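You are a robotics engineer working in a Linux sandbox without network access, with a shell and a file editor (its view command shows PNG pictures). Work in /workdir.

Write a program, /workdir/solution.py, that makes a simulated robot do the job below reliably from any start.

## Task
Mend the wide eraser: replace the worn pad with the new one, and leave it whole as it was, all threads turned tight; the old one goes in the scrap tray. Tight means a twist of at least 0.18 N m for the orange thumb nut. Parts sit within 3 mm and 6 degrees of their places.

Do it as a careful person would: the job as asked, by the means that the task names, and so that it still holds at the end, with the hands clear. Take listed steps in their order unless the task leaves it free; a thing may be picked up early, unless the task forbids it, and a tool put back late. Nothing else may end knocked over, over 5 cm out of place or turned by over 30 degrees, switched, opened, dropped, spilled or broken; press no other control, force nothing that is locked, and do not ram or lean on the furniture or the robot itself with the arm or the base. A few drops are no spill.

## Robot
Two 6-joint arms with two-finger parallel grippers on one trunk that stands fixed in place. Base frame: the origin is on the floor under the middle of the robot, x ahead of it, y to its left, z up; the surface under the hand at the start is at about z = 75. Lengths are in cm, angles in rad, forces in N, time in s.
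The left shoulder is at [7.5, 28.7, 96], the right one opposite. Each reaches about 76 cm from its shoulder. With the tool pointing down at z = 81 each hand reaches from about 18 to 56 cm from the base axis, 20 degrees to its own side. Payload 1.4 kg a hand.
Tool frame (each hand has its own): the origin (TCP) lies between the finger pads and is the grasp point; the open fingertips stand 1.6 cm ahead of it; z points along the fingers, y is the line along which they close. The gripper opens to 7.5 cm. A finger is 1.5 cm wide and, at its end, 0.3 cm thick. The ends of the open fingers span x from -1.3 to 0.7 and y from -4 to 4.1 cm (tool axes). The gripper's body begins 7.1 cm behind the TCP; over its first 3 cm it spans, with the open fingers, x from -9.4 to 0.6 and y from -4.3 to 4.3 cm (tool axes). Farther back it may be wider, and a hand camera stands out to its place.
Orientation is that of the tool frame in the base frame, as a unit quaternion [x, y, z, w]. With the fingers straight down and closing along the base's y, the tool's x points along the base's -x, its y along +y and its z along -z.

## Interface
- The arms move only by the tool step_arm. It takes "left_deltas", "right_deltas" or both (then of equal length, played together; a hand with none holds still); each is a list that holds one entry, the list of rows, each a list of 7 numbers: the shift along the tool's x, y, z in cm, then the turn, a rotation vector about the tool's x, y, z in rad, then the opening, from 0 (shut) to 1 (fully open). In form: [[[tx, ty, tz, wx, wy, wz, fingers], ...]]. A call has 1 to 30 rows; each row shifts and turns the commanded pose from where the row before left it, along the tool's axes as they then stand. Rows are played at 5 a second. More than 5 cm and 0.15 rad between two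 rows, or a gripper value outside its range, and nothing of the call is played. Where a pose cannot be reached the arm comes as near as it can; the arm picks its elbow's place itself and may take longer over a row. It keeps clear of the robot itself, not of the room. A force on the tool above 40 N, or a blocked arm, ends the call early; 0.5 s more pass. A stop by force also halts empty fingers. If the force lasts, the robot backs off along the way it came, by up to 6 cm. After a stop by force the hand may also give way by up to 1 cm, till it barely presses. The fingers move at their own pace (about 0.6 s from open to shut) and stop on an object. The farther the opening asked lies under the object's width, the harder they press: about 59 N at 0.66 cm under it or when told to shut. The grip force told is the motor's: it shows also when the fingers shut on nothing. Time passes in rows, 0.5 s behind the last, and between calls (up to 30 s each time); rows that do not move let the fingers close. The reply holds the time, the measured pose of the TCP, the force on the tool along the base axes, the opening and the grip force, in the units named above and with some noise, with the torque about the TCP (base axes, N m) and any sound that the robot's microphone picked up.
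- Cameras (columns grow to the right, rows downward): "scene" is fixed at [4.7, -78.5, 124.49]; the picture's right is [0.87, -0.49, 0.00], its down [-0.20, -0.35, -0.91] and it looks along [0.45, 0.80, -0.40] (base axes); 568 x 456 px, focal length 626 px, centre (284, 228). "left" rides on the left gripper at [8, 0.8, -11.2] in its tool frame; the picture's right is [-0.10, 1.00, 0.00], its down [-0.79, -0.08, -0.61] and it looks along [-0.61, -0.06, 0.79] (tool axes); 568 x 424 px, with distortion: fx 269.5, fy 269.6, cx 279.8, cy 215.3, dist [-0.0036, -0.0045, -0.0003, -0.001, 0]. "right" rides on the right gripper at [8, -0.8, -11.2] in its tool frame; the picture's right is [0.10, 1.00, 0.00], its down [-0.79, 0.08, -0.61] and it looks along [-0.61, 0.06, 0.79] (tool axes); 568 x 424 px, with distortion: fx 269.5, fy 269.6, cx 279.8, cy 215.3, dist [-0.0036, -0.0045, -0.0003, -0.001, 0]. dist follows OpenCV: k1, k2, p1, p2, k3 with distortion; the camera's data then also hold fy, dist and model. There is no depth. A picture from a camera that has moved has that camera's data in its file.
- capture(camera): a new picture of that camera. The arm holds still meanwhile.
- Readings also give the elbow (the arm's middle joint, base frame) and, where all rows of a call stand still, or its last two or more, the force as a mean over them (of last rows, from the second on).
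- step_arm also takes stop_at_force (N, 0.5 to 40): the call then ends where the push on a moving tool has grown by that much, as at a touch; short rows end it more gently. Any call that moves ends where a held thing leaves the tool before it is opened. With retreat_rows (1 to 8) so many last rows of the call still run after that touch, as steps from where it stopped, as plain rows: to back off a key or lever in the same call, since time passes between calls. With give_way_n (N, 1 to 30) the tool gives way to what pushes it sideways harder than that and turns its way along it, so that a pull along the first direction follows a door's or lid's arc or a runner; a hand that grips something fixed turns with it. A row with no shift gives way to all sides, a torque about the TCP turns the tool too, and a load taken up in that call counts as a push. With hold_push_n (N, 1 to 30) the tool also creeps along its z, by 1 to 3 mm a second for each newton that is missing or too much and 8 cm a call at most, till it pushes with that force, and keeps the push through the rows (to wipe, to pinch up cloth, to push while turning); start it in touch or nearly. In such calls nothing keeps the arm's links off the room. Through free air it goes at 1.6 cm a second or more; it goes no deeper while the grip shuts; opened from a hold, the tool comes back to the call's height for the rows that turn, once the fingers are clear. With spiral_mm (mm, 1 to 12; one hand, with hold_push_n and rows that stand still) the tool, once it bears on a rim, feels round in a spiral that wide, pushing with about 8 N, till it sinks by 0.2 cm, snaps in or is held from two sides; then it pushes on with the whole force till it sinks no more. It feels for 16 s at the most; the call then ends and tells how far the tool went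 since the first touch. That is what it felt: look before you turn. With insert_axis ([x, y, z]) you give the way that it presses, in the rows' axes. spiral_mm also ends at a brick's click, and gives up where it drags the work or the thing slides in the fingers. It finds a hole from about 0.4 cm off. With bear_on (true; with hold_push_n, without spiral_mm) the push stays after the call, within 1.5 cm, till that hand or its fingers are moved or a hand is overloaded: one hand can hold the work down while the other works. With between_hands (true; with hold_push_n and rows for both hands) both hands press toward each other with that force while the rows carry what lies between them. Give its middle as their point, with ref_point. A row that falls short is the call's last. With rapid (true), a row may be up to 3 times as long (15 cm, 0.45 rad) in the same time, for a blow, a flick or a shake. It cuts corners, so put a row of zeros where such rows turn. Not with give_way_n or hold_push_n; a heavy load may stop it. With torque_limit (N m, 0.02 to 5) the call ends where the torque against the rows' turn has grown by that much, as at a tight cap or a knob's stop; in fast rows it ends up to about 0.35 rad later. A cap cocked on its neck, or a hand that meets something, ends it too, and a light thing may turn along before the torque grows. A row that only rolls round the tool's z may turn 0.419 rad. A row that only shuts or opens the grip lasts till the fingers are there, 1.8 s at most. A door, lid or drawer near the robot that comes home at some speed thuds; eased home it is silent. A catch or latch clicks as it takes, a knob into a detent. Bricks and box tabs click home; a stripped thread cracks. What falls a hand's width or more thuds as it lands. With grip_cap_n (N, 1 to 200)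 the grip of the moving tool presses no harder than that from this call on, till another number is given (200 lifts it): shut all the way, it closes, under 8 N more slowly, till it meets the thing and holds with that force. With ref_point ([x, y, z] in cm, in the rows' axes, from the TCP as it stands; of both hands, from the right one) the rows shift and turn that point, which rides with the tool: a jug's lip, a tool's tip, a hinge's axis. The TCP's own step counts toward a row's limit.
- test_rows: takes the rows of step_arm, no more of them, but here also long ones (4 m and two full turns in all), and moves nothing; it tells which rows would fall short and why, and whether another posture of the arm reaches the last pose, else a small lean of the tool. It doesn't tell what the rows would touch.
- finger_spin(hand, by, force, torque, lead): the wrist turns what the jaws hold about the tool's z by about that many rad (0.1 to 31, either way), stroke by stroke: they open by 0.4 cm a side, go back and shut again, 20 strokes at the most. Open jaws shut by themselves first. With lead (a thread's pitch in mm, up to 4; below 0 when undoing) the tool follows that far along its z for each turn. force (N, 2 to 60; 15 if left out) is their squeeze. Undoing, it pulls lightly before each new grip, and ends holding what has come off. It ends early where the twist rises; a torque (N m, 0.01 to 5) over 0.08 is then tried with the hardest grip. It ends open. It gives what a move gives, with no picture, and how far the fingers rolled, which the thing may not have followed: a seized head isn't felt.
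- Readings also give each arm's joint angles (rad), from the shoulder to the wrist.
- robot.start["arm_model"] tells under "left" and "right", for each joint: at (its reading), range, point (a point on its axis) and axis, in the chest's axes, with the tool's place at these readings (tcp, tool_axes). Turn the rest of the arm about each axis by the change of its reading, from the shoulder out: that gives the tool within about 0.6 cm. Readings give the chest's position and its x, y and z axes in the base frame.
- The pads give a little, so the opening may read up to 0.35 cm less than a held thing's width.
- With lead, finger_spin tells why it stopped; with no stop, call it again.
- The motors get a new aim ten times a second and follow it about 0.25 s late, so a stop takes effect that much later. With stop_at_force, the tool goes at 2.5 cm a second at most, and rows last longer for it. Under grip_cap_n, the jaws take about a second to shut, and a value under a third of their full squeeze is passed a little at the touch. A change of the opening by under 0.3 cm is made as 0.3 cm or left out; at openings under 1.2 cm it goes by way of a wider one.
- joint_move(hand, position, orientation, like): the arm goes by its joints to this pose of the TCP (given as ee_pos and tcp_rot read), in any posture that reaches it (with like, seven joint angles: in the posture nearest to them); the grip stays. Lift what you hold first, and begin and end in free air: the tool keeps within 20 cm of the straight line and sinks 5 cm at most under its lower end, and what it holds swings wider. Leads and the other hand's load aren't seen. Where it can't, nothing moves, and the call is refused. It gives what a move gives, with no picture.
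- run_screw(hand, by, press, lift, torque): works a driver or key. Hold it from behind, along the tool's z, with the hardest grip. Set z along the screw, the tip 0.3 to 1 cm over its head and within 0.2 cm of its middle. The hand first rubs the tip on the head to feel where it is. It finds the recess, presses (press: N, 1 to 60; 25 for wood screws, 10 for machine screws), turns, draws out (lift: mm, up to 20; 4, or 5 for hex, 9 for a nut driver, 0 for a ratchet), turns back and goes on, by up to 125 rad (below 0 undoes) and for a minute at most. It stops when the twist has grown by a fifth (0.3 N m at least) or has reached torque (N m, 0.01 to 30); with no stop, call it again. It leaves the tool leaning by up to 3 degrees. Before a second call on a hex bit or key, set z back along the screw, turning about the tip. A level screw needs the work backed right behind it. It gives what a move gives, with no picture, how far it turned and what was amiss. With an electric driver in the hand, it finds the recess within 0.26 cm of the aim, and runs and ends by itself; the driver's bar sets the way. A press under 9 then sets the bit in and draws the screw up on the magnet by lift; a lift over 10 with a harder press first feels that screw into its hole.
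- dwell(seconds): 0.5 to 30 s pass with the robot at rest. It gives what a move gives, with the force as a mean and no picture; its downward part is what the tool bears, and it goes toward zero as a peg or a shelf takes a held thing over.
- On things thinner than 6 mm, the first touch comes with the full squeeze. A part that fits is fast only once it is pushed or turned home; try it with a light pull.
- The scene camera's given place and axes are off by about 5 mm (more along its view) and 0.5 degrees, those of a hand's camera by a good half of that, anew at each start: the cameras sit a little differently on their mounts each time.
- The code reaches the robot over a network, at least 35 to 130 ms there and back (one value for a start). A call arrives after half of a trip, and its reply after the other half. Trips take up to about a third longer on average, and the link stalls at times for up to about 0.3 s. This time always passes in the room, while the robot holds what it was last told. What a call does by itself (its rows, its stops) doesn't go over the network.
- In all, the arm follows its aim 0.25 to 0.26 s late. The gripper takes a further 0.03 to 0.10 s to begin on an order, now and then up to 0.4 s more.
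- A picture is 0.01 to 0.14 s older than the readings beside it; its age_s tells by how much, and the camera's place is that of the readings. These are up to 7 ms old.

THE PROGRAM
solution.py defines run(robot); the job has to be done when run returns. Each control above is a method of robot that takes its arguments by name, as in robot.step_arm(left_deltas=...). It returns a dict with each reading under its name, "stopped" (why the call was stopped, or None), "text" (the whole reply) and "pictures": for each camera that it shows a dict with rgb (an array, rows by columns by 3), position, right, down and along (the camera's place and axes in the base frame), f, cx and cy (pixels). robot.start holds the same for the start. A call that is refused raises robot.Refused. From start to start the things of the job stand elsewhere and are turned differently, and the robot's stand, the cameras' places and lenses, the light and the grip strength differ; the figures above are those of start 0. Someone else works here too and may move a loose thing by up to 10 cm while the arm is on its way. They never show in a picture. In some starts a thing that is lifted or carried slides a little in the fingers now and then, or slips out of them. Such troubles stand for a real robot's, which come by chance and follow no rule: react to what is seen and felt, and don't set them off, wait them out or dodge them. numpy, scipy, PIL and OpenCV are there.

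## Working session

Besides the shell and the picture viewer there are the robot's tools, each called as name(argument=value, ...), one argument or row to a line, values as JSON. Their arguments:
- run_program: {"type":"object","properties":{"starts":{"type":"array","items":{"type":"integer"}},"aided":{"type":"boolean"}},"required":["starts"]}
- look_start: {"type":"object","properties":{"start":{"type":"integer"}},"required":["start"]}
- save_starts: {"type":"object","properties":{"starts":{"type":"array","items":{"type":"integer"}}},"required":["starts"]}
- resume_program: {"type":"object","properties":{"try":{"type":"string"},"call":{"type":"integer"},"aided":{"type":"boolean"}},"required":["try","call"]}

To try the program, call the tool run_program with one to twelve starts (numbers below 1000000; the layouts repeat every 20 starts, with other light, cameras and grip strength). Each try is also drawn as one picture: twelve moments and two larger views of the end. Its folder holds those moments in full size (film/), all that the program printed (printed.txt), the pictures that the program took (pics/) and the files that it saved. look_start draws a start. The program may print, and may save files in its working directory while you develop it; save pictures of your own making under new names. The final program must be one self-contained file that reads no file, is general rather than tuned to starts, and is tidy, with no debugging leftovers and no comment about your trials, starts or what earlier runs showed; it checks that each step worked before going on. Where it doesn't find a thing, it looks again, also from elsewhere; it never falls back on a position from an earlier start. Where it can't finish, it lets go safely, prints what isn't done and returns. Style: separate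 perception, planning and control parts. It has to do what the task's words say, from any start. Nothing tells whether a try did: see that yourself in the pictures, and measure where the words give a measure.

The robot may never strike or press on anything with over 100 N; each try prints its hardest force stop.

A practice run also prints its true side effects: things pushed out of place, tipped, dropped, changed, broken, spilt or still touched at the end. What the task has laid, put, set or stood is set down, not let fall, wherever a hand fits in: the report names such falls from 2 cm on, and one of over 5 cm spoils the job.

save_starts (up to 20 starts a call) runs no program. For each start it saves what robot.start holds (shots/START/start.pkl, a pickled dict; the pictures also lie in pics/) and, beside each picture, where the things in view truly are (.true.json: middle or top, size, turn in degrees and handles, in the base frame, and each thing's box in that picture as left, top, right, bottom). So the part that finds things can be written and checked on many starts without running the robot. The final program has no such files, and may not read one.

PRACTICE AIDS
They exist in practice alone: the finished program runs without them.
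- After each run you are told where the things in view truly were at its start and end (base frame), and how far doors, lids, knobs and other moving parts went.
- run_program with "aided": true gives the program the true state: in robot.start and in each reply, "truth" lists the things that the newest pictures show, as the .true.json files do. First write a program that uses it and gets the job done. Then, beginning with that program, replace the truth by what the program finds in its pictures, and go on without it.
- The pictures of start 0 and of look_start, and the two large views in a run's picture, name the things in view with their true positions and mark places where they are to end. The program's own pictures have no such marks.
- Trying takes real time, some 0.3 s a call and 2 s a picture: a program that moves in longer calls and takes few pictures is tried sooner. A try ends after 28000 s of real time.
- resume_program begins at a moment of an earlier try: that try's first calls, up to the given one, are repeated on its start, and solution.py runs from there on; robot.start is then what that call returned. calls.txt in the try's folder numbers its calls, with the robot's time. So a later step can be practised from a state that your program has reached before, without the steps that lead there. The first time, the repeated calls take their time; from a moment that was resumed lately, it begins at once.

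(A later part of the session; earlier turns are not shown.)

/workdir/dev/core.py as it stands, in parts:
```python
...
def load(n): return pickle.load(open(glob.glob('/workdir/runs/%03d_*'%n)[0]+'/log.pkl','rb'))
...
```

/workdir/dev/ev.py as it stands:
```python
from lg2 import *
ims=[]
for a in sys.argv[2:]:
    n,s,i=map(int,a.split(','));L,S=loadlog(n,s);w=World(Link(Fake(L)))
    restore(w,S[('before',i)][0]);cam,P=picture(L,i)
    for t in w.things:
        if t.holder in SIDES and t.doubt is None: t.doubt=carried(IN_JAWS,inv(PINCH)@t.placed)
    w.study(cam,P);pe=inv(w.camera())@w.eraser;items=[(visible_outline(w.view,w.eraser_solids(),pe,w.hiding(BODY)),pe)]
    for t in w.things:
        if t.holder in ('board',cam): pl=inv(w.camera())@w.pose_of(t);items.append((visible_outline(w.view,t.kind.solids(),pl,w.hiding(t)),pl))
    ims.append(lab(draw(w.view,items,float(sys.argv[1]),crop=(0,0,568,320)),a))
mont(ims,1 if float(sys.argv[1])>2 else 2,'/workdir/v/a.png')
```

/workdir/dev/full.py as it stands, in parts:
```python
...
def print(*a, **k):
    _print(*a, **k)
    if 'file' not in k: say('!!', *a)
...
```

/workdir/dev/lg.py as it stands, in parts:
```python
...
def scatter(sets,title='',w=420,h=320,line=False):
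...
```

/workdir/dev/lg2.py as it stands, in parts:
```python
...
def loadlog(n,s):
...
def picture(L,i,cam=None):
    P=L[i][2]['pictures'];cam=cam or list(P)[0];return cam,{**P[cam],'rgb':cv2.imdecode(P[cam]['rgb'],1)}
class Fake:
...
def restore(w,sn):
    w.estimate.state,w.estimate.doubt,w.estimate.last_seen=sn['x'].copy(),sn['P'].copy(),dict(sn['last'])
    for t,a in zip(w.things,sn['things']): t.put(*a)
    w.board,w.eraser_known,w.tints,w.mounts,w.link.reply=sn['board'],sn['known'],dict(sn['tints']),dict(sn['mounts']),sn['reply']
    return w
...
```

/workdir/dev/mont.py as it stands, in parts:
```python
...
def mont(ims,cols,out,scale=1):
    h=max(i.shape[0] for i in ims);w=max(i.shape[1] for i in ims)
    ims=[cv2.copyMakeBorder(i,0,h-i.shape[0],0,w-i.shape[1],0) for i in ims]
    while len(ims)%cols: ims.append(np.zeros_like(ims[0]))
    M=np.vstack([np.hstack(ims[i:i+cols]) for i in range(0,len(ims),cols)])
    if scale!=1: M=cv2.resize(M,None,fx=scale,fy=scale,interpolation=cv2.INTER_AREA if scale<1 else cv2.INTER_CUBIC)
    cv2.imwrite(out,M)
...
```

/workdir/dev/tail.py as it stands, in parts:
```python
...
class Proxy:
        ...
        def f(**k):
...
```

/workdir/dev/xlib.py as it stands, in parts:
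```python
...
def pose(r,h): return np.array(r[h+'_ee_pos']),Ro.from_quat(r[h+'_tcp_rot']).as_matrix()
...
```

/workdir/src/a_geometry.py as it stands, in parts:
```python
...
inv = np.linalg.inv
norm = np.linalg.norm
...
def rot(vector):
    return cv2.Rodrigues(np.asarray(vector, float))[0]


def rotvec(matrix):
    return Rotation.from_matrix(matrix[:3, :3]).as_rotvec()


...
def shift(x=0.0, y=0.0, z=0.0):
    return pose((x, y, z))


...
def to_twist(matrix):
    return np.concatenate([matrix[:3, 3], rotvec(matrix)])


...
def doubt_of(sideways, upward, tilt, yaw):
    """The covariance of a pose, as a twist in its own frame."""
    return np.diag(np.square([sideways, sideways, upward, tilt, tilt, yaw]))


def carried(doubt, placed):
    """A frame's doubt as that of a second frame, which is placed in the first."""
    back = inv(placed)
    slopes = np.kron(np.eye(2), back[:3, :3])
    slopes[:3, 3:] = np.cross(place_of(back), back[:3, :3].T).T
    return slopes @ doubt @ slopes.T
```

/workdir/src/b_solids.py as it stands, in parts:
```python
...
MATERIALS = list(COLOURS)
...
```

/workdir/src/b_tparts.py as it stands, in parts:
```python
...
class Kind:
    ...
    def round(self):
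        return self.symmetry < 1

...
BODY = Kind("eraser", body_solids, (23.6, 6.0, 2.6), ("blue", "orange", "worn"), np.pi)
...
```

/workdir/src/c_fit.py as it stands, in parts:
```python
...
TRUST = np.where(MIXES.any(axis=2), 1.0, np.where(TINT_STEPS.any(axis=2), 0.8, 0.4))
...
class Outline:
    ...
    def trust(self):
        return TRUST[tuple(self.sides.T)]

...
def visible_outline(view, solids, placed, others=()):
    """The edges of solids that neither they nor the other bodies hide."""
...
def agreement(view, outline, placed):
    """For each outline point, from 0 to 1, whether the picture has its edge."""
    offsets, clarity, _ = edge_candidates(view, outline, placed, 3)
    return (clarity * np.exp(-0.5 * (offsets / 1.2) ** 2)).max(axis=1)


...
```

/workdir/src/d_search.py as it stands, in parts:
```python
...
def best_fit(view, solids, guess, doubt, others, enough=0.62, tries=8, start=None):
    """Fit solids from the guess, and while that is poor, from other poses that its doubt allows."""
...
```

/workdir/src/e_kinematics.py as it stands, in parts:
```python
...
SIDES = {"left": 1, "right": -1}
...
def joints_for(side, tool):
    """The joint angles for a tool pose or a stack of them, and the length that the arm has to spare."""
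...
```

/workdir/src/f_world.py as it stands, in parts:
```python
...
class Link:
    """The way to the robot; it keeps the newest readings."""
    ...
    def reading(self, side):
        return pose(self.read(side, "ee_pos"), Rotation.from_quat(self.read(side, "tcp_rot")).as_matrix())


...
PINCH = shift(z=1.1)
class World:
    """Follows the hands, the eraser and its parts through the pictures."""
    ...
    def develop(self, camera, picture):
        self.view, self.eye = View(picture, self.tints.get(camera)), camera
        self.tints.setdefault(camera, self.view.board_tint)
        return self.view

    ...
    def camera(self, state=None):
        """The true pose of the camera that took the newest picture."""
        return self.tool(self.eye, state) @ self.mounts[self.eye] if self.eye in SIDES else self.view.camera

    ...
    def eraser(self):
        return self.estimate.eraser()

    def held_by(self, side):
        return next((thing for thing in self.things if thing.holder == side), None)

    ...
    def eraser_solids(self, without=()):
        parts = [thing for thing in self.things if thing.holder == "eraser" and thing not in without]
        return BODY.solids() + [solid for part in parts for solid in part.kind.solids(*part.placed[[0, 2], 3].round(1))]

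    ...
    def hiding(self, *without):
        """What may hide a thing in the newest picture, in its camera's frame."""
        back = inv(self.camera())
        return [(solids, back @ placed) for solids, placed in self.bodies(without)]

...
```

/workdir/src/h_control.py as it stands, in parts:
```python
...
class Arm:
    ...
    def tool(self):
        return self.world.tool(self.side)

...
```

```bash
cd /workdir/dev; cat > t6.py <<'E'
from lg2 import *
out=[];rng=np.random.default_rng(0)
for s in map(int,sys.argv[2:]):
    L,S=loadlog(19,s);w=World(Link(Fake(L)));last=None
    for (k,i) in sorted(S,key=lambda x:x[1]):
        if k!='after' or (s==10 and i>309) or (s==9 and (i>97 or i<16)) or (s==14 and i>200): continue
        restore(w,S[(k,i)][0]);cam,P=picture(L,i)
        if cam=='scene' or not w.eraser_known: continue
        T=w.tool(cam)
        if last is not None and norm(T-last)<1.0: continue
        last=T;w.develop(cam,P);pe=inv(w.camera())@w.eraser;o=visible_outline(w.view,w.eraser_solids(),pe,w.hiding(BODY))
        if len(o.points)<30: continue
        a=rng.uniform(0,6.3);pj=pe@shift(.8*np.cos(a),.8*np.sin(a),0)
        out.append((s,i,o.sides,agreement(w.view,o,pe),agreement(w.view,o,pe@shift(.7*rng.choice([-1,1]),.6*rng.choice([-1,1]))),o.points))
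pickle.dump(out,open(sys.argv[1],'wb'))
E
(./py t6.py /tmp/a1.pkl 0 1 2 9 & ./py t6.py /tmp/a2.pkl 3 10 14 16; wait)
cat > t7.py <<'E'
from lg2 import *
D=pickle.load(open('/tmp/a1.pkl','rb'))+pickle.load(open('/tmp/a2.pkl','rb'))
st=np.concatenate([[d[0]]*len(d[3]) for d in D]);sd=np.sort(np.vstack([d[2] for d in D]),axis=1);a=np.concatenate([d[3] for d in D]);b=np.concatenate([d[4] for d in D]);z=np.concatenate([d[5][:,2] for d in D])
print(len(D),sorted(set(st)))
for p in np.unique(sd,axis=0):
    m=(sd==p).all(1)
    if m.sum()>200: print('%-7s%-7s n%6d trust %.1f ok %.2f off %.2f'%(MATERIALS[p[0]],MATERIALS[p[1]],m.sum(),TRUST[tuple(p)],a[m].mean(),b[m].mean()),np.array([a[m&(st==s)].mean() if (m&(st==s)).any() else 0 for s in sorted(set(st))]),' '.join('z%.1f:%.2f(%d)'%(v,a[m&(z.round(1)==v)].mean(),c) for v,c in zip(*np.unique(z[m].round(1),return_counts=True)) if c>.15*m.sum()))
E
./py t7.py
```

```text
508 [np.int64(0), np.int64(1), np.int64(2), np.int64(3), np.int64(9), np.int64(10), np.int64(14), np.int64(16)]
board  blue    n 27716 trust 1.0 ok 0.68 off 0.02 [0.7  0.61 0.81 0.69 0.72 0.66 0.66 0.58] z0.3:0.61(11666) z2.0:0.68(5887)
board  orange  n  4653 trust 1.0 ok 0.86 off 0.09 [0.86 0.93 0.88 0.92 0.92 0.73 0.76 0.94] z5.7:0.92(2108) z6.3:0.86(1300)
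board  brass   n   300 trust 1.0 ok 0.76 off 0.05 [0.63 0.88 0.75 0.6  0.19 0.75 0.72 0.87] z4.2:0.76(290)
board  steel   n 19735 trust 0.8 ok 0.78 off 0.06 [0.66 0.83 0.79 0.78 0.72 0.73 0.75 0.83] z3.4:0.81(17149)
board  felt    n  9321 trust 0.8 ok 0.76 off 0.04 [0.69 0.69 0.78 0.81 0.75 0.75 0.81 0.72] z5.1:0.83(4489) z5.3:0.70(3937)
board  worn    n  2895 trust 0.8 ok 0.79 off 0.05 [0.82 0.63 0.83 0.84 0.83 0.81 0.62 0.8 ] z5.1:0.79(1384) z5.3:0.83(1223)
blue   steel   n 35756 trust 1.0 ok 0.60 off 0.02 [0.71 0.54 0.61 0.64 0.74 0.52 0.64 0.49] z2.6:0.61(27854) z3.4:0.54(6871)
blue   felt    n  2961 trust 1.0 ok 0.52 off 0.02 [0.54 0.47 0.49 0.61 0.   0.   0.   0.48] z5.1:0.49(2116) z5.3:0.67(497)
blue   worn    n   250 trust 1.0 ok 0.56 off 0.04 [0.55 0.4  0.65 0.64 0.   0.   0.   0.61] z5.1:0.64(188)
blue   plate   n  9163 trust 1.0 ok 0.55 off 0.02 [0.56 0.44 0.51 0.59 0.   0.   0.   0.63] z2.6:0.54(8741)
orange orange  n  5612 trust 0.4 ok 0.77 off 0.25 [0.79 0.8  0.78 0.8  0.83 0.79 0.6  0.78] z5.7:0.79(2667) z6.3:0.77(2080)
orange brass   n  3822 trust 1.0 ok 0.57 off 0.16 [0.64 0.61 0.59 0.59 0.59 0.44 0.53 0.58] z4.2:0.72(1043) z4.6:0.63(1523) z5.2:0.40(977)
orange red     n   524 trust 1.0 ok 0.77 off 0.10 [0.93 0.   0.98 0.9  0.   0.2  0.   0.93] z5.7:0.89(358)
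orange steel   n 13364 trust 1.0 ok 0.86 off 0.06 [0.88 0.87 0.88 0.86 0.87 0.83 0.79 0.86] z5.7:0.88(6409)
orange felt    n   301 trust 1.0 ok 0.88 off 0.07 [0.98 0.9  0.89 0.82 0.24 0.99 0.99 0.87] z5.3:0.67(55) z5.7:0.97(154)
brass  brass   n  3010 trust 0.4 ok 0.73 off 0.28 [0.7  0.76 0.77 0.69 0.68 0.76 0.6  0.76] z4.2:0.73(2999)
brass  steel   n 12597 trust 1.0 ok 0.80 off 0.07 [0.81 0.82 0.88 0.74 0.81 0.8  0.8  0.79] z3.4:0.78(6564) z4.2:0.84(3225)
red    steel   n   524 trust 1.0 ok 0.41 off 0.03 [0.64 0.52 0.69 0.15 0.   0.06 0.   0.55] z3.4:0.22(175) z5.7:0.52(122)
steel  steel   n 21625 trust 0.4 ok 0.72 off 0.34 [0.59 0.68 0.72 0.78 0.85 0.78 0.78 0.73] z3.4:0.75(18985)
steel  felt    n 29738 trust 0.4 ok 0.76 off 0.20 [0.81 0.8  0.78 0.79 0.77 0.77 0.76 0.71] z3.4:0.81(11738) z5.1:0.76(8922)
steel  worn    n  7907 trust 0.4 ok 0.86 off 0.24 [0.88 0.86 0.88 0.84 0.85 0.84 0.85 0.87] z3.4:0.91(3740) z5.1:0.79(1715)
steel  plate   n  1131 trust 0.4 ok 0.71 off 0.08 [0.63 0.78 0.67 0.74 0.   0.67 0.   0.7 ] z2.6:0.69(975)
felt   felt    n 39049 trust 0.4 ok 0.65 off 0.16 [0.66 0.59 0.66 0.7  0.63 0.69 0.61 0.63] z5.1:0.86(14861) z5.3:0.50(21663)
felt   worn    n  2837 trust 0.4 ok 0.77 off 0.13 [0.82 0.69 0.85 0.76 0.71 0.76 0.77 0.73] z5.1:0.74(1045) z5.3:0.78(1634)
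felt   plate   n  4144 trust 0.4 ok 0.81 off 0.28 [0.86 0.79 0.79 0.83 0.51 0.77 0.51 0.76] z2.6:0.77(1952) z5.1:0.90(1142)
worn   worn    n 10406 trust 0.4 ok 0.59 off 0.17 [0.68 0.45 0.59 0.62 0.52 0.67 0.56 0.56] z5.1:0.62(4342) z5.3:0.56(5209)
worn   plate   n   748 trust 0.4 ok 0.51 off 0.19 [0.55 0.33 0.79 0.57 0.   0.1  0.   0.5 ] z2.6:0.33(379) z5.1:0.71(168)
plate  plate   n   554 trust 0.4 ok 0.78 off 0.25 [0.84 0.52 0.94 0.88 0.   0.   0.   0.77] z2.6:0.78(554)
```

```bash
cd /workdir/dev; ./py ev.py 3 19,16,355 19,14,191; grep -n "offset nut" -B1 ../runs/019_start14/log.txt | head -6 | cut -c1-100
```

```text
46-  #92 t158 look right True E 30.61 5.50 83.8 true ([30.7, 5.1], -96.0) 0.75/302 cpu 0.1
47:   offset nut 0.80/83 [ 0.   -0.   -0.01  0.    0.   -0.  ] true [29.7, -4.9] yaw 149.0 tilt 0 z 
--
86-  #166 t303 look left True E 30.29 5.66 85.1 true ([30.0, 5.6], -95.0) 0.58/563 cpu 0.3
87:   offset nut 0.76/83 [-0.02 -0.   -0.29  0.   -0.   -0.  ] true [30.9, 15.5] yaw 163.0 tilt 0 z 
--Traceback (most recent call last):
  File "/workdir/dev/ev.py", line 5, in <module>
    restore(w,S[('before',i)][0]);cam,P=picture(L,i)
              ~^^^^^^^^^^^^^^
KeyError: ('before', 191)
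```

```bash
cd /workdir/dev; ./py ev.py 3 19,16,355 19,14,166
```

```text
(no output)
```

View /workdir/v/a.png

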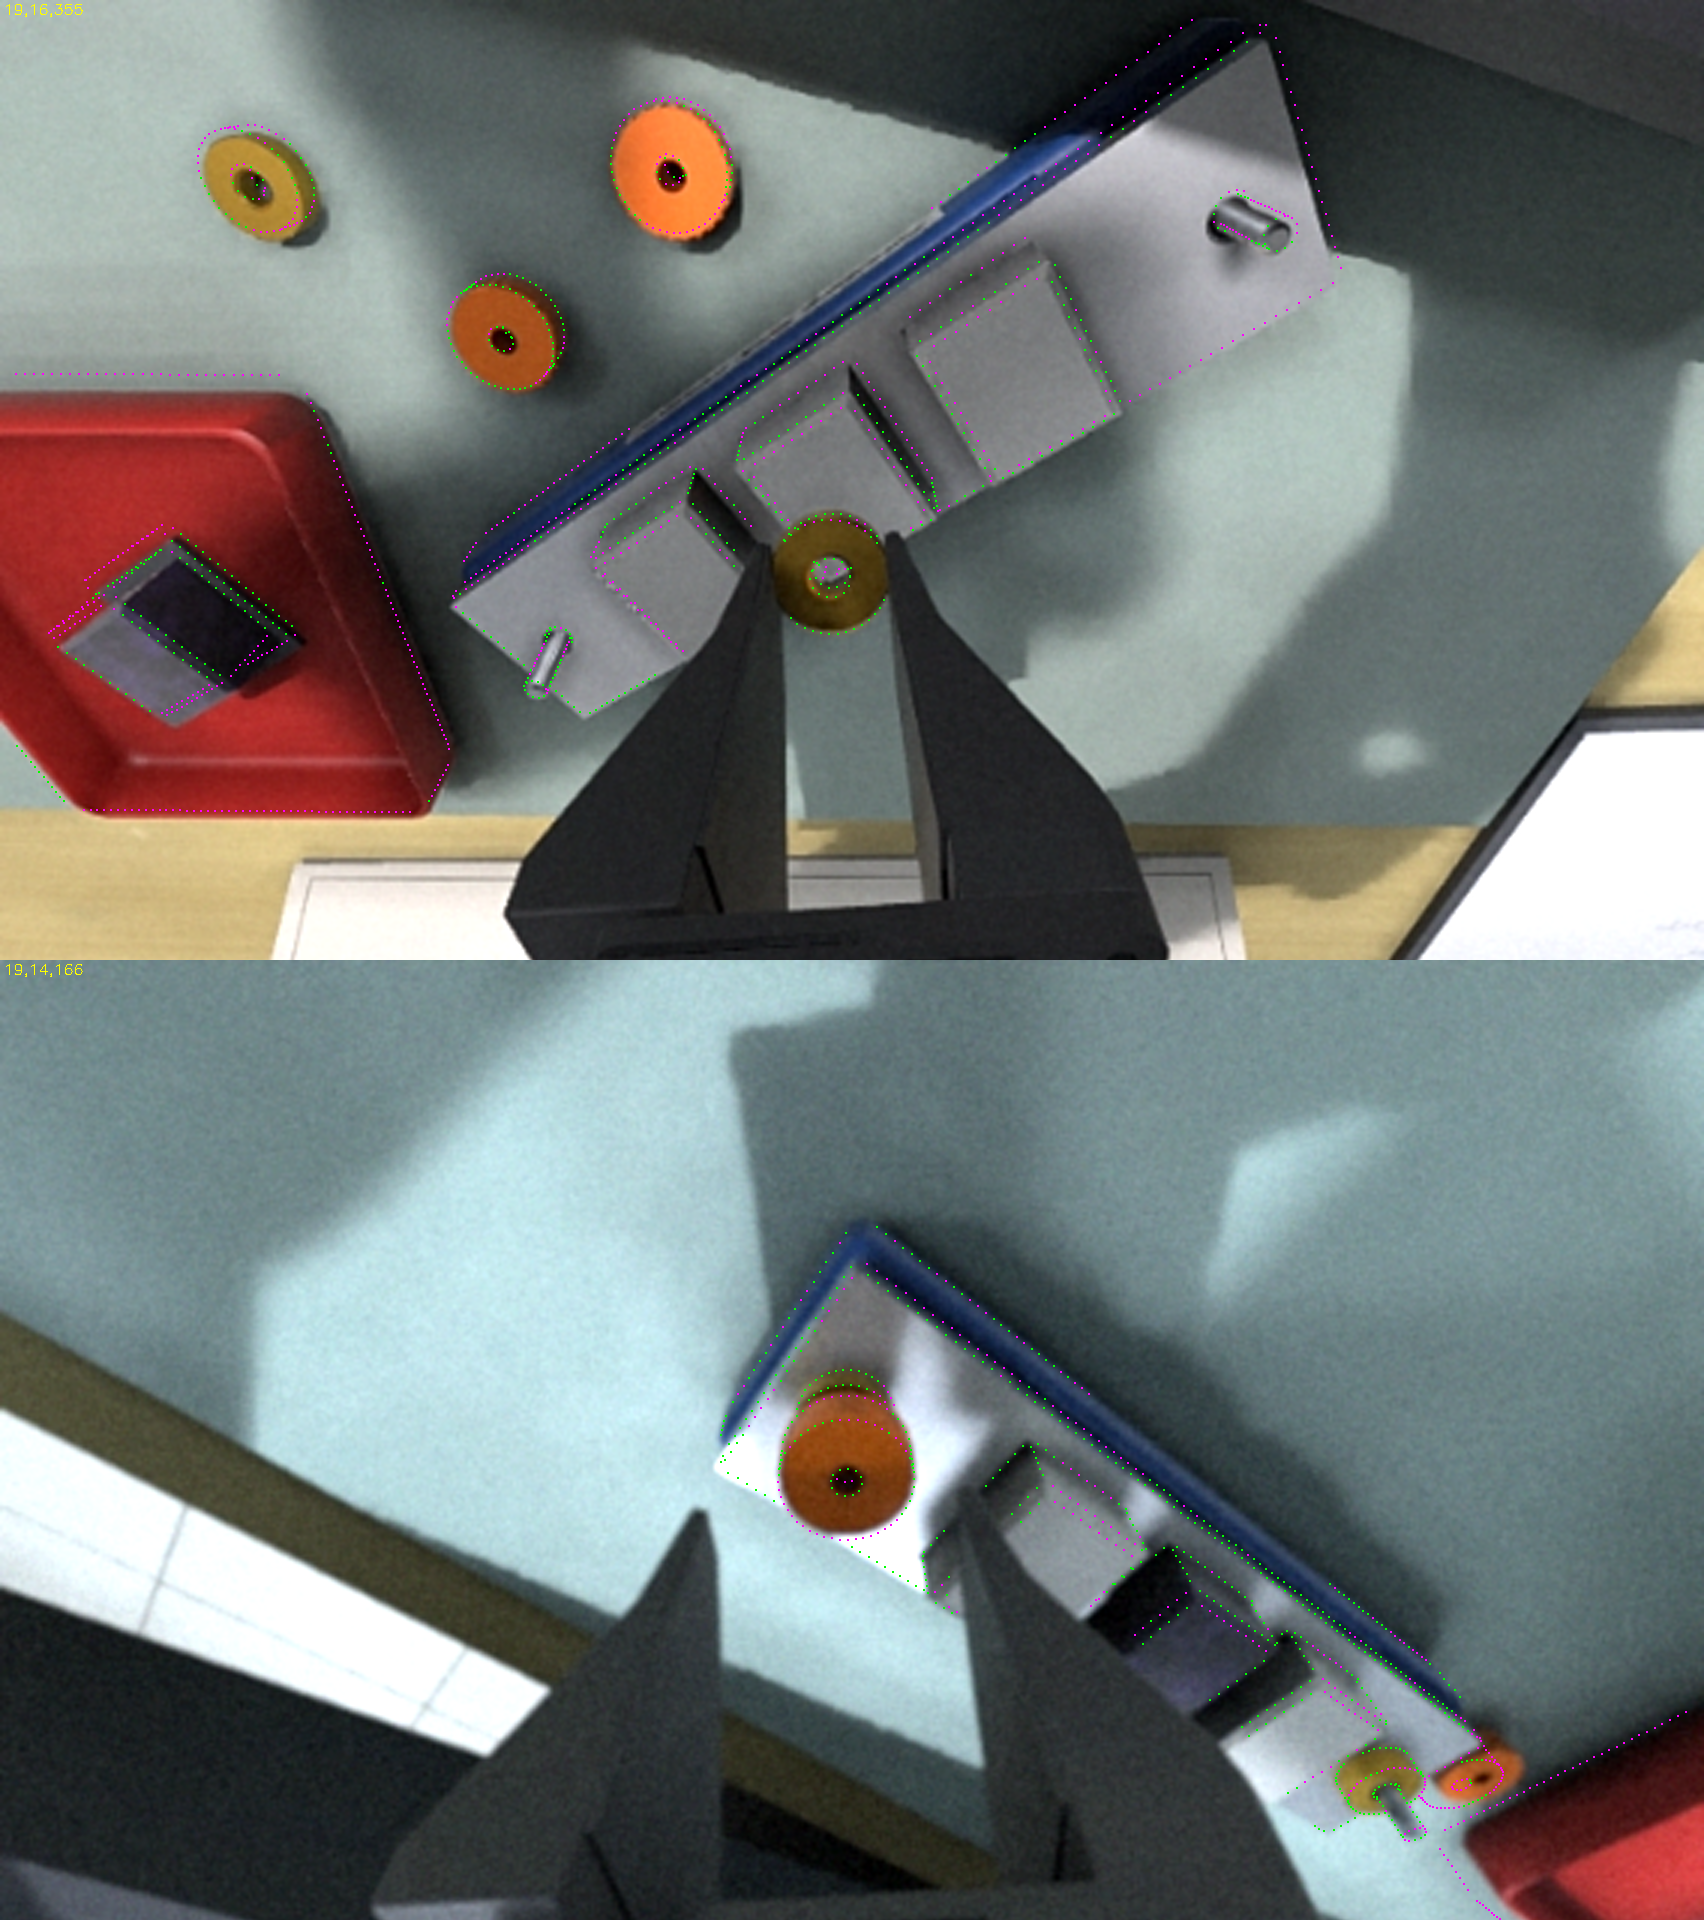

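```bash
cd /workdir/dev; cat > t8.py <<'E'
from lg2 import *
out=[]
for s in map(int,sys.argv[2:]):
    L,S=loadlog(19,s);w=World(Link(Fake(L)));last=None
    for (k,i) in sorted(S,key=lambda x:x[1]):
        if k!='after' or (s==10 and i>309) or (s==9 and (i>97 or i<16)) or (s==14 and i>200): continue
        restore(w,S[(k,i)][0]);cam,P=picture(L,i)
        if cam=='scene' or not w.eraser_known: continue
        T=w.tool(cam)
        if last is not None and norm(T-last)<1.0: continue
        last=T;w.develop(cam,P);pe=inv(w.camera())@w.eraser;so,ot=w.eraser_solids(),w.hiding(BODY);o=visible_outline(w.view,so,pe,ot)
        if o.trust.sum()<220: continue
        s0=agreement(w.view,o,pe)@o.trust/o.trust.sum();c=pose(o.points.mean(0))
        f=best_fit(w.view,so,pe,carried(doubt_of(.2,.3,.03,.01),inv(c)),ot,.8,3)
        C=w.eraser@inv(f.placed);Tt=C@inv(w.mounts[cam]);q=joints_for(cam,w.link.reading(cam))[0]
        out.append((s,i,cam,s0,f.score,f.support,q,T,Tt,f.placed,f.doubt,w.eraser,w.mounts[cam],w.held_by(cam) and w.held_by(cam).kind.name))
pickle.dump(out,open(sys.argv[1],'wb'))
E
(./py t8.py /tmp/a1.pkl 0 1 2 9 & ./py t8.py /tmp/a2.pkl 3 10 14 16; wait)
cat > t9.py <<'E'
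from lg2 import *
D=pickle.load(open('/tmp/a1.pkl','rb'))+pickle.load(open('/tmp/a2.pkl','rb'));ims=[]
for s in sorted({d[0] for d in D}):
  for h in SIDES:
    E=[d for d in D if d[0]==s and d[2]==h]
    if len(E)<5: continue
    print(s,h,len(E),'filter %.2f free %.2f'%(np.mean([d[3] for d in E]),np.mean([d[4] for d in E])))
    A=np.array([(d[6][5],*(rot(Z*-SIDES[h]*d[6][0]).T@rotvec(d[8][:3,:3]@d[7][:3,:3].T))*1000) for d in E])
    ims.append(scatter([A[:,[0,1]],A[:,[0,2]],np.array([[-2,-40],[2,40]])],'%d %s'%(s,h),400,260))
mont(ims,4,'/workdir/v/a.png')
for d in D:
    if d[0]==14 and d[2]=='left': print(d[1],'%.2f %.2f %d'%d[3:6],d[6],to_twist(inv(d[7]@PINCH)@d[8]@PINCH)*[1,1,1,100,100,100])
E
./py t9.py
```

```text
0 left 25 filter 0.74 free 0.74
0 right 26 filter 0.67 free 0.67
1 right 44 filter 0.65 free 0.66
2 left 79 filter 0.74 free 0.74
3 left 47 filter 0.70 free 0.71
3 right 36 filter 0.74 free 0.75
9 right 13 filter 0.76 free 0.77
10 left 41 filter 0.69 free 0.70
14 left 13 filter 0.67 free 0.69
14 right 13 filter 0.76 free 0.77
16 left 76 filter 0.67 free 0.68
1 0.77 0.83 634 [0.43 0.11 1.51 1.53 1.56 0.43] [-0.02  0.09  0.1   0.17  0.18  0.05]
115 0.76 0.78 324 [0.4  0.24 2.03 0.88 1.63 1.22] [-0.02  0.02  0.01  0.05  0.51 -0.88]
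117 0.74 0.76 672 [ 0.55  0.37  1.86  0.93  1.63 -0.05] [-0.02 -0.    0.01  0.2   0.5  -0.2 ]
119 0.77 0.79 323 [ 0.69  0.24  2.02  0.88  1.62 -1.31] [-0.06 -0.06  0.01 -1.    0.79 -0.05]
123 0.62 0.63 565 [ 0.69  0.19  2.17  0.79  1.62 -1.91] [-0.02 -0.02 -0.02 -0.53  0.81  0.09]
125 0.60 0.61 541 [ 0.68  0.26  2.22  0.68  1.62 -1.92] [ 0.   -0.   -0.06 -0.36  0.62 -0.02]
158 0.59 0.59 549 [ 0.7   0.21  2.24  0.7   1.62 -1.9 ] [-0.   -0.01  0.02 -0.18 -0.04 -0.04]
166 0.58 0.60 571 [ 0.7   0.16  2.2   0.81  1.62 -1.9 ] [-0.03  0.   -0.16  0.54  0.78 -0.11]
171 0.66 0.68 321 [0.41 0.2  2.06 0.89 1.62 1.29] [-0.01  0.05  0.08  0.53  0.29 -0.42]
173 0.70 0.70 663 [ 0.54  0.34  1.88  0.93  1.62 -0.01] [-0.05  0.03  0.06  0.5   0.5   0.06]
175 0.71 0.73 322 [ 0.69  0.22  2.04  0.89  1.62 -1.3 ] [-0.01 -0.05  0.13 -0.85 -0.77 -0.07]
179 0.62 0.62 563 [ 0.7   0.17  2.19  0.8   1.62 -1.91] [-0.    0.01 -0.   -0.15  0.27  0.18]
181 0.59 0.59 559 [ 0.7   0.22  2.24  0.7   1.62 -1.9 ] [-0.    0.01  0.01  0.1  -0.06  0.12]
```

View /workdir/v/a.png

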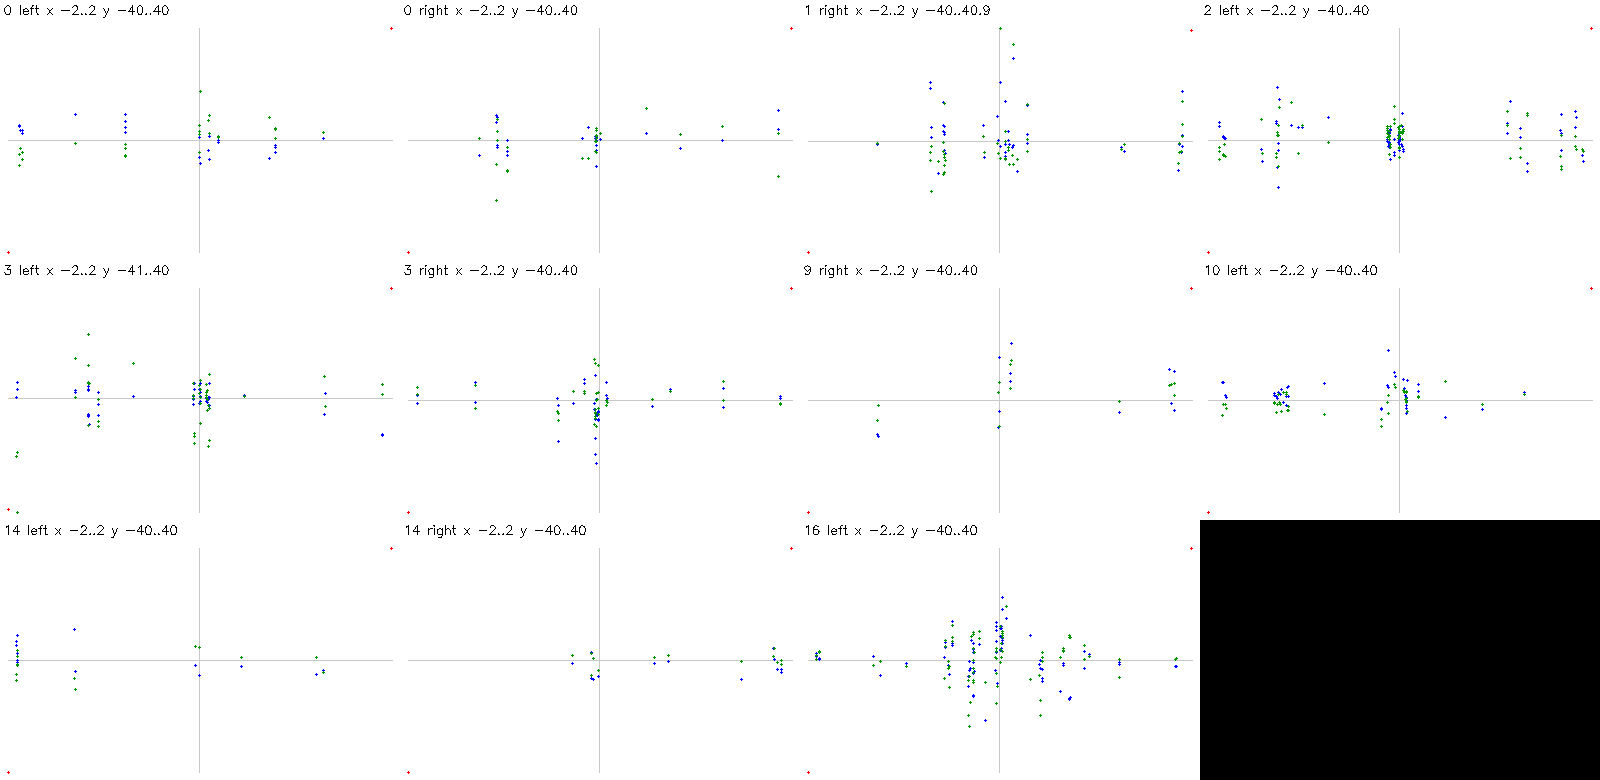

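```bash
cd /workdir/runs; f(){ cut -c1-220 | sed 's/ cpu.*//; s/look //'; }; sed -n '/take off the frame/,/put the worn/p' 019_start0/log.txt | f | grep -v "^  #.* t"; sed -n '/put on the frame/,$p' 019_start0/log.txt | f | head -32; cd ../dev; cat > t10.py <<'E'
from lg2 import *
np.set_printoptions(precision=3)
for s in (0,1,2,3,9,10,14,16):
    L,S=loadlog(19,s);sn=S[max(S,key=lambda k:k[1])][0]
    for o in (0,17): print(s,sn['x'][o:o+11],np.sqrt(np.diag(sn['P']))[o+3:o+6])
E
./py t10.py
```

```text
== #206 t368 take off the frame
 pick frame right tilt 0.00 hd 1.67 goal [39.62 -3.51 75.9 ]
     held right est [47.67 -3.42] rel [-0.06  0.05  2.54] yaw -0.0 tilt 0.1 true [47.5, -3.4] yaw -84.0 tilt 0 z 2.6 rel [0.01 0.1 ]
   #220 crept miss [-0.05  0.08 -0.29] F [-0.8, -1.6, -1.9]
     held right est [47.61 -3.33] rel [-0.16  0.08  6.63] yaw -0.2 tilt 0.1 true [47.4, -3.3] yaw -84.0 tilt 0 z 6.6 rel [-0.1   0.01]
 picked o 5.25 right est [47.61 -3.33] rel [-0.16  0.08  6.63] yaw -0.2 tilt 0.1 true [47.4, -3.3] yaw -84.0 tilt 0 z 6.6 rel [-0.1   0.01]
     held right est [39.46 -3.47] rel [-0.89 -8.02  1.02] yaw 0.1 tilt 0.6 true [39.3, -3.5] yaw -84.0 tilt 1 z 1.0 rel [-0.75 -8.07]
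   #224 crept miss [0.08 0.06 0.36] F [-0.8, -0.6, -0.6]
   LOSE nut board est [46.8  12.78] rel [-16.27   0.98   0.  ] yaw -31.4 tilt 0.0 true [46.6, 12.9] yaw 143.0 tilt 0 z 0.0 rel [-16.29   0.91]
   follow frame True 0.45/371 0.45/368 0.83/333 | board est [39.67 -3.5 ] rel [-0.83 -7.84  0.  ] yaw -0.1 tilt 0.0 true [39.5, -3.5] yaw -84.0 tilt 0 z 0.0 rel [-0.73 -7.87]
 put board est [39.67 -3.5 ] rel [-0.83 -7.84  0.  ] yaw -0.1 tilt 0.0 true [39.5, -3.5] yaw -84.0 tilt 0 z 0.0 rel [-0.73 -7.87]
== #227 t404 put the worn pad in the scrap tray
== #284 t493 put on the frame
 pick frame right tilt 0.00 hd 1.68 goal [47.7  -3.46 78.5 ]
   LOSE nut board est [46.85 12.77] rel [-16.23   0.98   0.  ] yaw 84.0 tilt 0.0 true [46.6, 12.9] yaw 143.0 tilt 0 z 0.0 rel [-16.29   0.91]
  #290 t506 right True E 47.61 -3.47 -83.9 true ([47.4, -3.4], -84.0) 0.51/399 0.51/400
   follow frame True 0.51/399 0.51/400 0.82/335 | board est [39.74 -3.47] rel [-0.84 -7.82  0.  ] yaw 0.1 tilt 0.0 true [39.5, -3.5] yaw -84.0 tilt 0 z 0.0 rel [-0.73 -7.87]
  #292 t510 right True E 47.61 -3.46 -83.9 true ([47.4, -3.4], -84.0) 0.50/186 0.50/185
   follow frame True 0.50/186 0.50/185 0.77/285 | board est [39.74 -3.47] rel [-0.83 -7.82  0.  ] yaw -0.0 tilt 0.0 true [39.5, -3.5] yaw -84.0 tilt 0 z 0.0 rel [-0.73 -7.87]
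  #294 t513 right True E 47.62 -3.49 -83.9 true ([47.4, -3.4], -84.0) 0.49/181 0.50/180
   follow frame True 0.49/181 0.50/180 0.77/286 | board est [39.76 -3.49] rel [-0.84 -7.81  0.  ] yaw -0.2 tilt 0.0 true [39.5, -3.5] yaw -84.0 tilt 0 z 0.0 rel [-0.73 -7.87]
  #296 t515 right True E 47.63 -3.52 -83.9 true ([47.4, -3.4], -84.0) 0.48/184 0.49/184
   follow frame True 0.48/184 0.49/184 0.78/283 | board est [39.78 -3.51] rel [-0.84 -7.8   0.  ] yaw -0.2 tilt 0.0 true [39.5, -3.5] yaw -84.0 tilt 0 z 0.0 rel [-0.73 -7.87]
  #298 t518 right True E 47.63 -3.52 -83.9 true ([47.4, -3.4], -84.0) 0.48/216 0.49/216
     held right est [39.62 -3.52] rel [-0.85 -7.97 -0.  ] yaw -0.2 tilt 0.3 true [39.3, -3.5] yaw -84.0 tilt 0 z 0.0 rel [-0.75 -8.07]
   #299 crept miss [-0.17 -0.12 -0.81] F [0.7, 0.6, -2.2]
  #300 t521 right True E 47.64 -3.48 -84.1 true ([47.4, -3.4], -84.0) 0.52/240 0.52/240
     held right est [39.43 -3.65] rel [-0.68 -8.18  0.66] yaw 0.0 tilt 0.9 true [39.2, -3.7] yaw -84.0 tilt 1 z 0.5 rel [-0.56 -8.19]
 picked o 5.25 right est [39.43 -3.65] rel [-0.68 -8.18  0.66] yaw 0.0 tilt 0.9 true [39.2, -3.7] yaw -84.0 tilt 1 z 0.5 rel [-0.56 -8.19]
 find nut
  #303 t527 right True E 47.66 -3.45 -84.1 true ([47.4, -3.4], -84.0) 0.54/302 0.54/302
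     held right est [43.47  9.02] rel [-12.83  -2.89   7.59] yaw -49.9 tilt 21.4 true [43.0, 8.9] yaw -133.0 tilt 21 z 3.3 rel [-12.69  -3.09]
   follow nut False 0.54/302 0.54/302 | None est [46.85 12.77] rel [-16.22   0.86   0.  ] yaw 84.2 tilt 0.0 true [46.6, 12.8] yaw 143.0 tilt 0 z 0.0 rel [-16.19   0.9 ]
  #306 t533 right True E 47.65 -3.45 -84.1 true ([47.4, -3.4], -84.0) 0.60/637
     held right est [34.07  3.77] rel [ -8.57 -12.77  15.81] yaw -45.7 tilt 12.1 true [33.6, 3.7] yaw -129.0 tilt 12 z 13.3 rel [ -8.5  -12.98]
   follow nut False 0.60/637 | None est [46.85 12.77] rel [-16.21   0.87   0.  ] yaw 84.2 tilt 0.0 true [46.6, 12.8] yaw 143.0 tilt 0 z 0.0 rel [-16.19   0.9 ]
  #309 t538 right True E 47.65 -3.47 -84.1 true ([47.4, -3.4], -84.0) 0.70/514
     held right est [31.46  8.32] rel [-13.39 -14.9   16.34] yaw -91.5 tilt 12.3 true [31.0, 8.3] yaw -175.0 tilt 12 z 13.7 rel [-13.35 -15.09]
   follow nut True 0.89/82 0.89/82 0.89/82 | board est [47.06 12.9 ] rel [-16.34   1.09   0.  ] yaw 84.1 tilt 0.0 true [46.6, 12.8] yaw 143.0 tilt 0 z 0.0 rel [-16.19   0.9 ]
!! While trying to put on the frame: no hand can bring the frame to its place.
!! While trying to put on the frame: no hand can bring the frame to its place.
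!! While trying to put on the frame: no hand can bring the frame to its place.
!! While trying to put on the frame: no hand can bring the frame to its place.
!! While trying to put on the frame: no hand can bring the frame to its place.
0 [-0.009 -0.006  0.002  0.008 -0.028  0.009  0.015 -0.003  0.495  0.155 -0.108] [0.004 0.001 0.003]
0 [ 0.005 -0.005  0.001 -0.008  0.033  0.035  0.011  0.003 -0.153  0.209 -0.019] [0.003 0.001 0.002]
1 [ 0.004 -0.003 -0.003 -0.016  0.025  0.022 -0.     0.    -0.57   0.082 -0.095] [0.016 0.004 0.015]
1 [ 0.006 -0.007  0.02   0.014  0.041 -0.009  0.013  0.001  0.631  0.723  0.1  ] [0.004 0.001 0.002]
2 [-0.007 -0.011  0.01  -0.021  0.001 -0.047  0.015  0.001  0.195 -0.749  0.015] [0.002 0.001 0.001]
2 [-0.003 -0.001 -0.01  -0.018  0.01  -0.011  0.004 -0.    -0.163 -0.308  0.131] [0.017 0.005 0.01 ]
3 [-0.005 -0.002  0.009 -0.047 -0.011 -0.009  0.007  0.007 -0.851  0.011  0.315] [0.004 0.001 0.002]
3 [-0.006  0.003  0.004 -0.054 -0.012 -0.004  0.003  0.009 -1.076 -0.127  0.281] [0.005 0.001 0.003]
9 [-0.027  0.005 -0.001  0.01  -0.044 -0.05   0.006 -0.     0.562  0.986  0.114] [0.019 0.006 0.012]
9 [-0.003 -0.003  0.013 -0.011 -0.017  0.016  0.008  0.001 -0.018 -1.805  0.325] [0.008 0.002 0.008]
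10 [-0.016  0.008 -0.029  0.062 -0.016 -0.042  0.009 -0.021  0.176 -0.198 -0.454] [0.004 0.001 0.002]
10 [ 0.014 -0.    -0.007 -0.004  0.035 -0.036  0.003 -0.    -0.23   0.395  0.124] [0.018 0.005 0.01 ]
14 [-0.02   0.009 -0.011 -0.015 -0.054  0.066 -0.002 -0.001 -0.461  0.773  0.044] [0.005 0.001 0.005]
14 [-0.011  0.009  0.007  0.043  0.007 -0.01   0.006  0.002  0.832  0.788  0.238] [0.006 0.002 0.006]
16 [-0.004 -0.001  0.006 -0.042 -0.069  0.05   0.023 -0.007 -0.503  0.604  0.141] [0.003 0.001 0.002]
16 [-0.001  0.008  0.001 -0.002  0.008 -0.045  0.002  0.    -0.036  0.083  0.027] [0.015 0.005 0.015]
```

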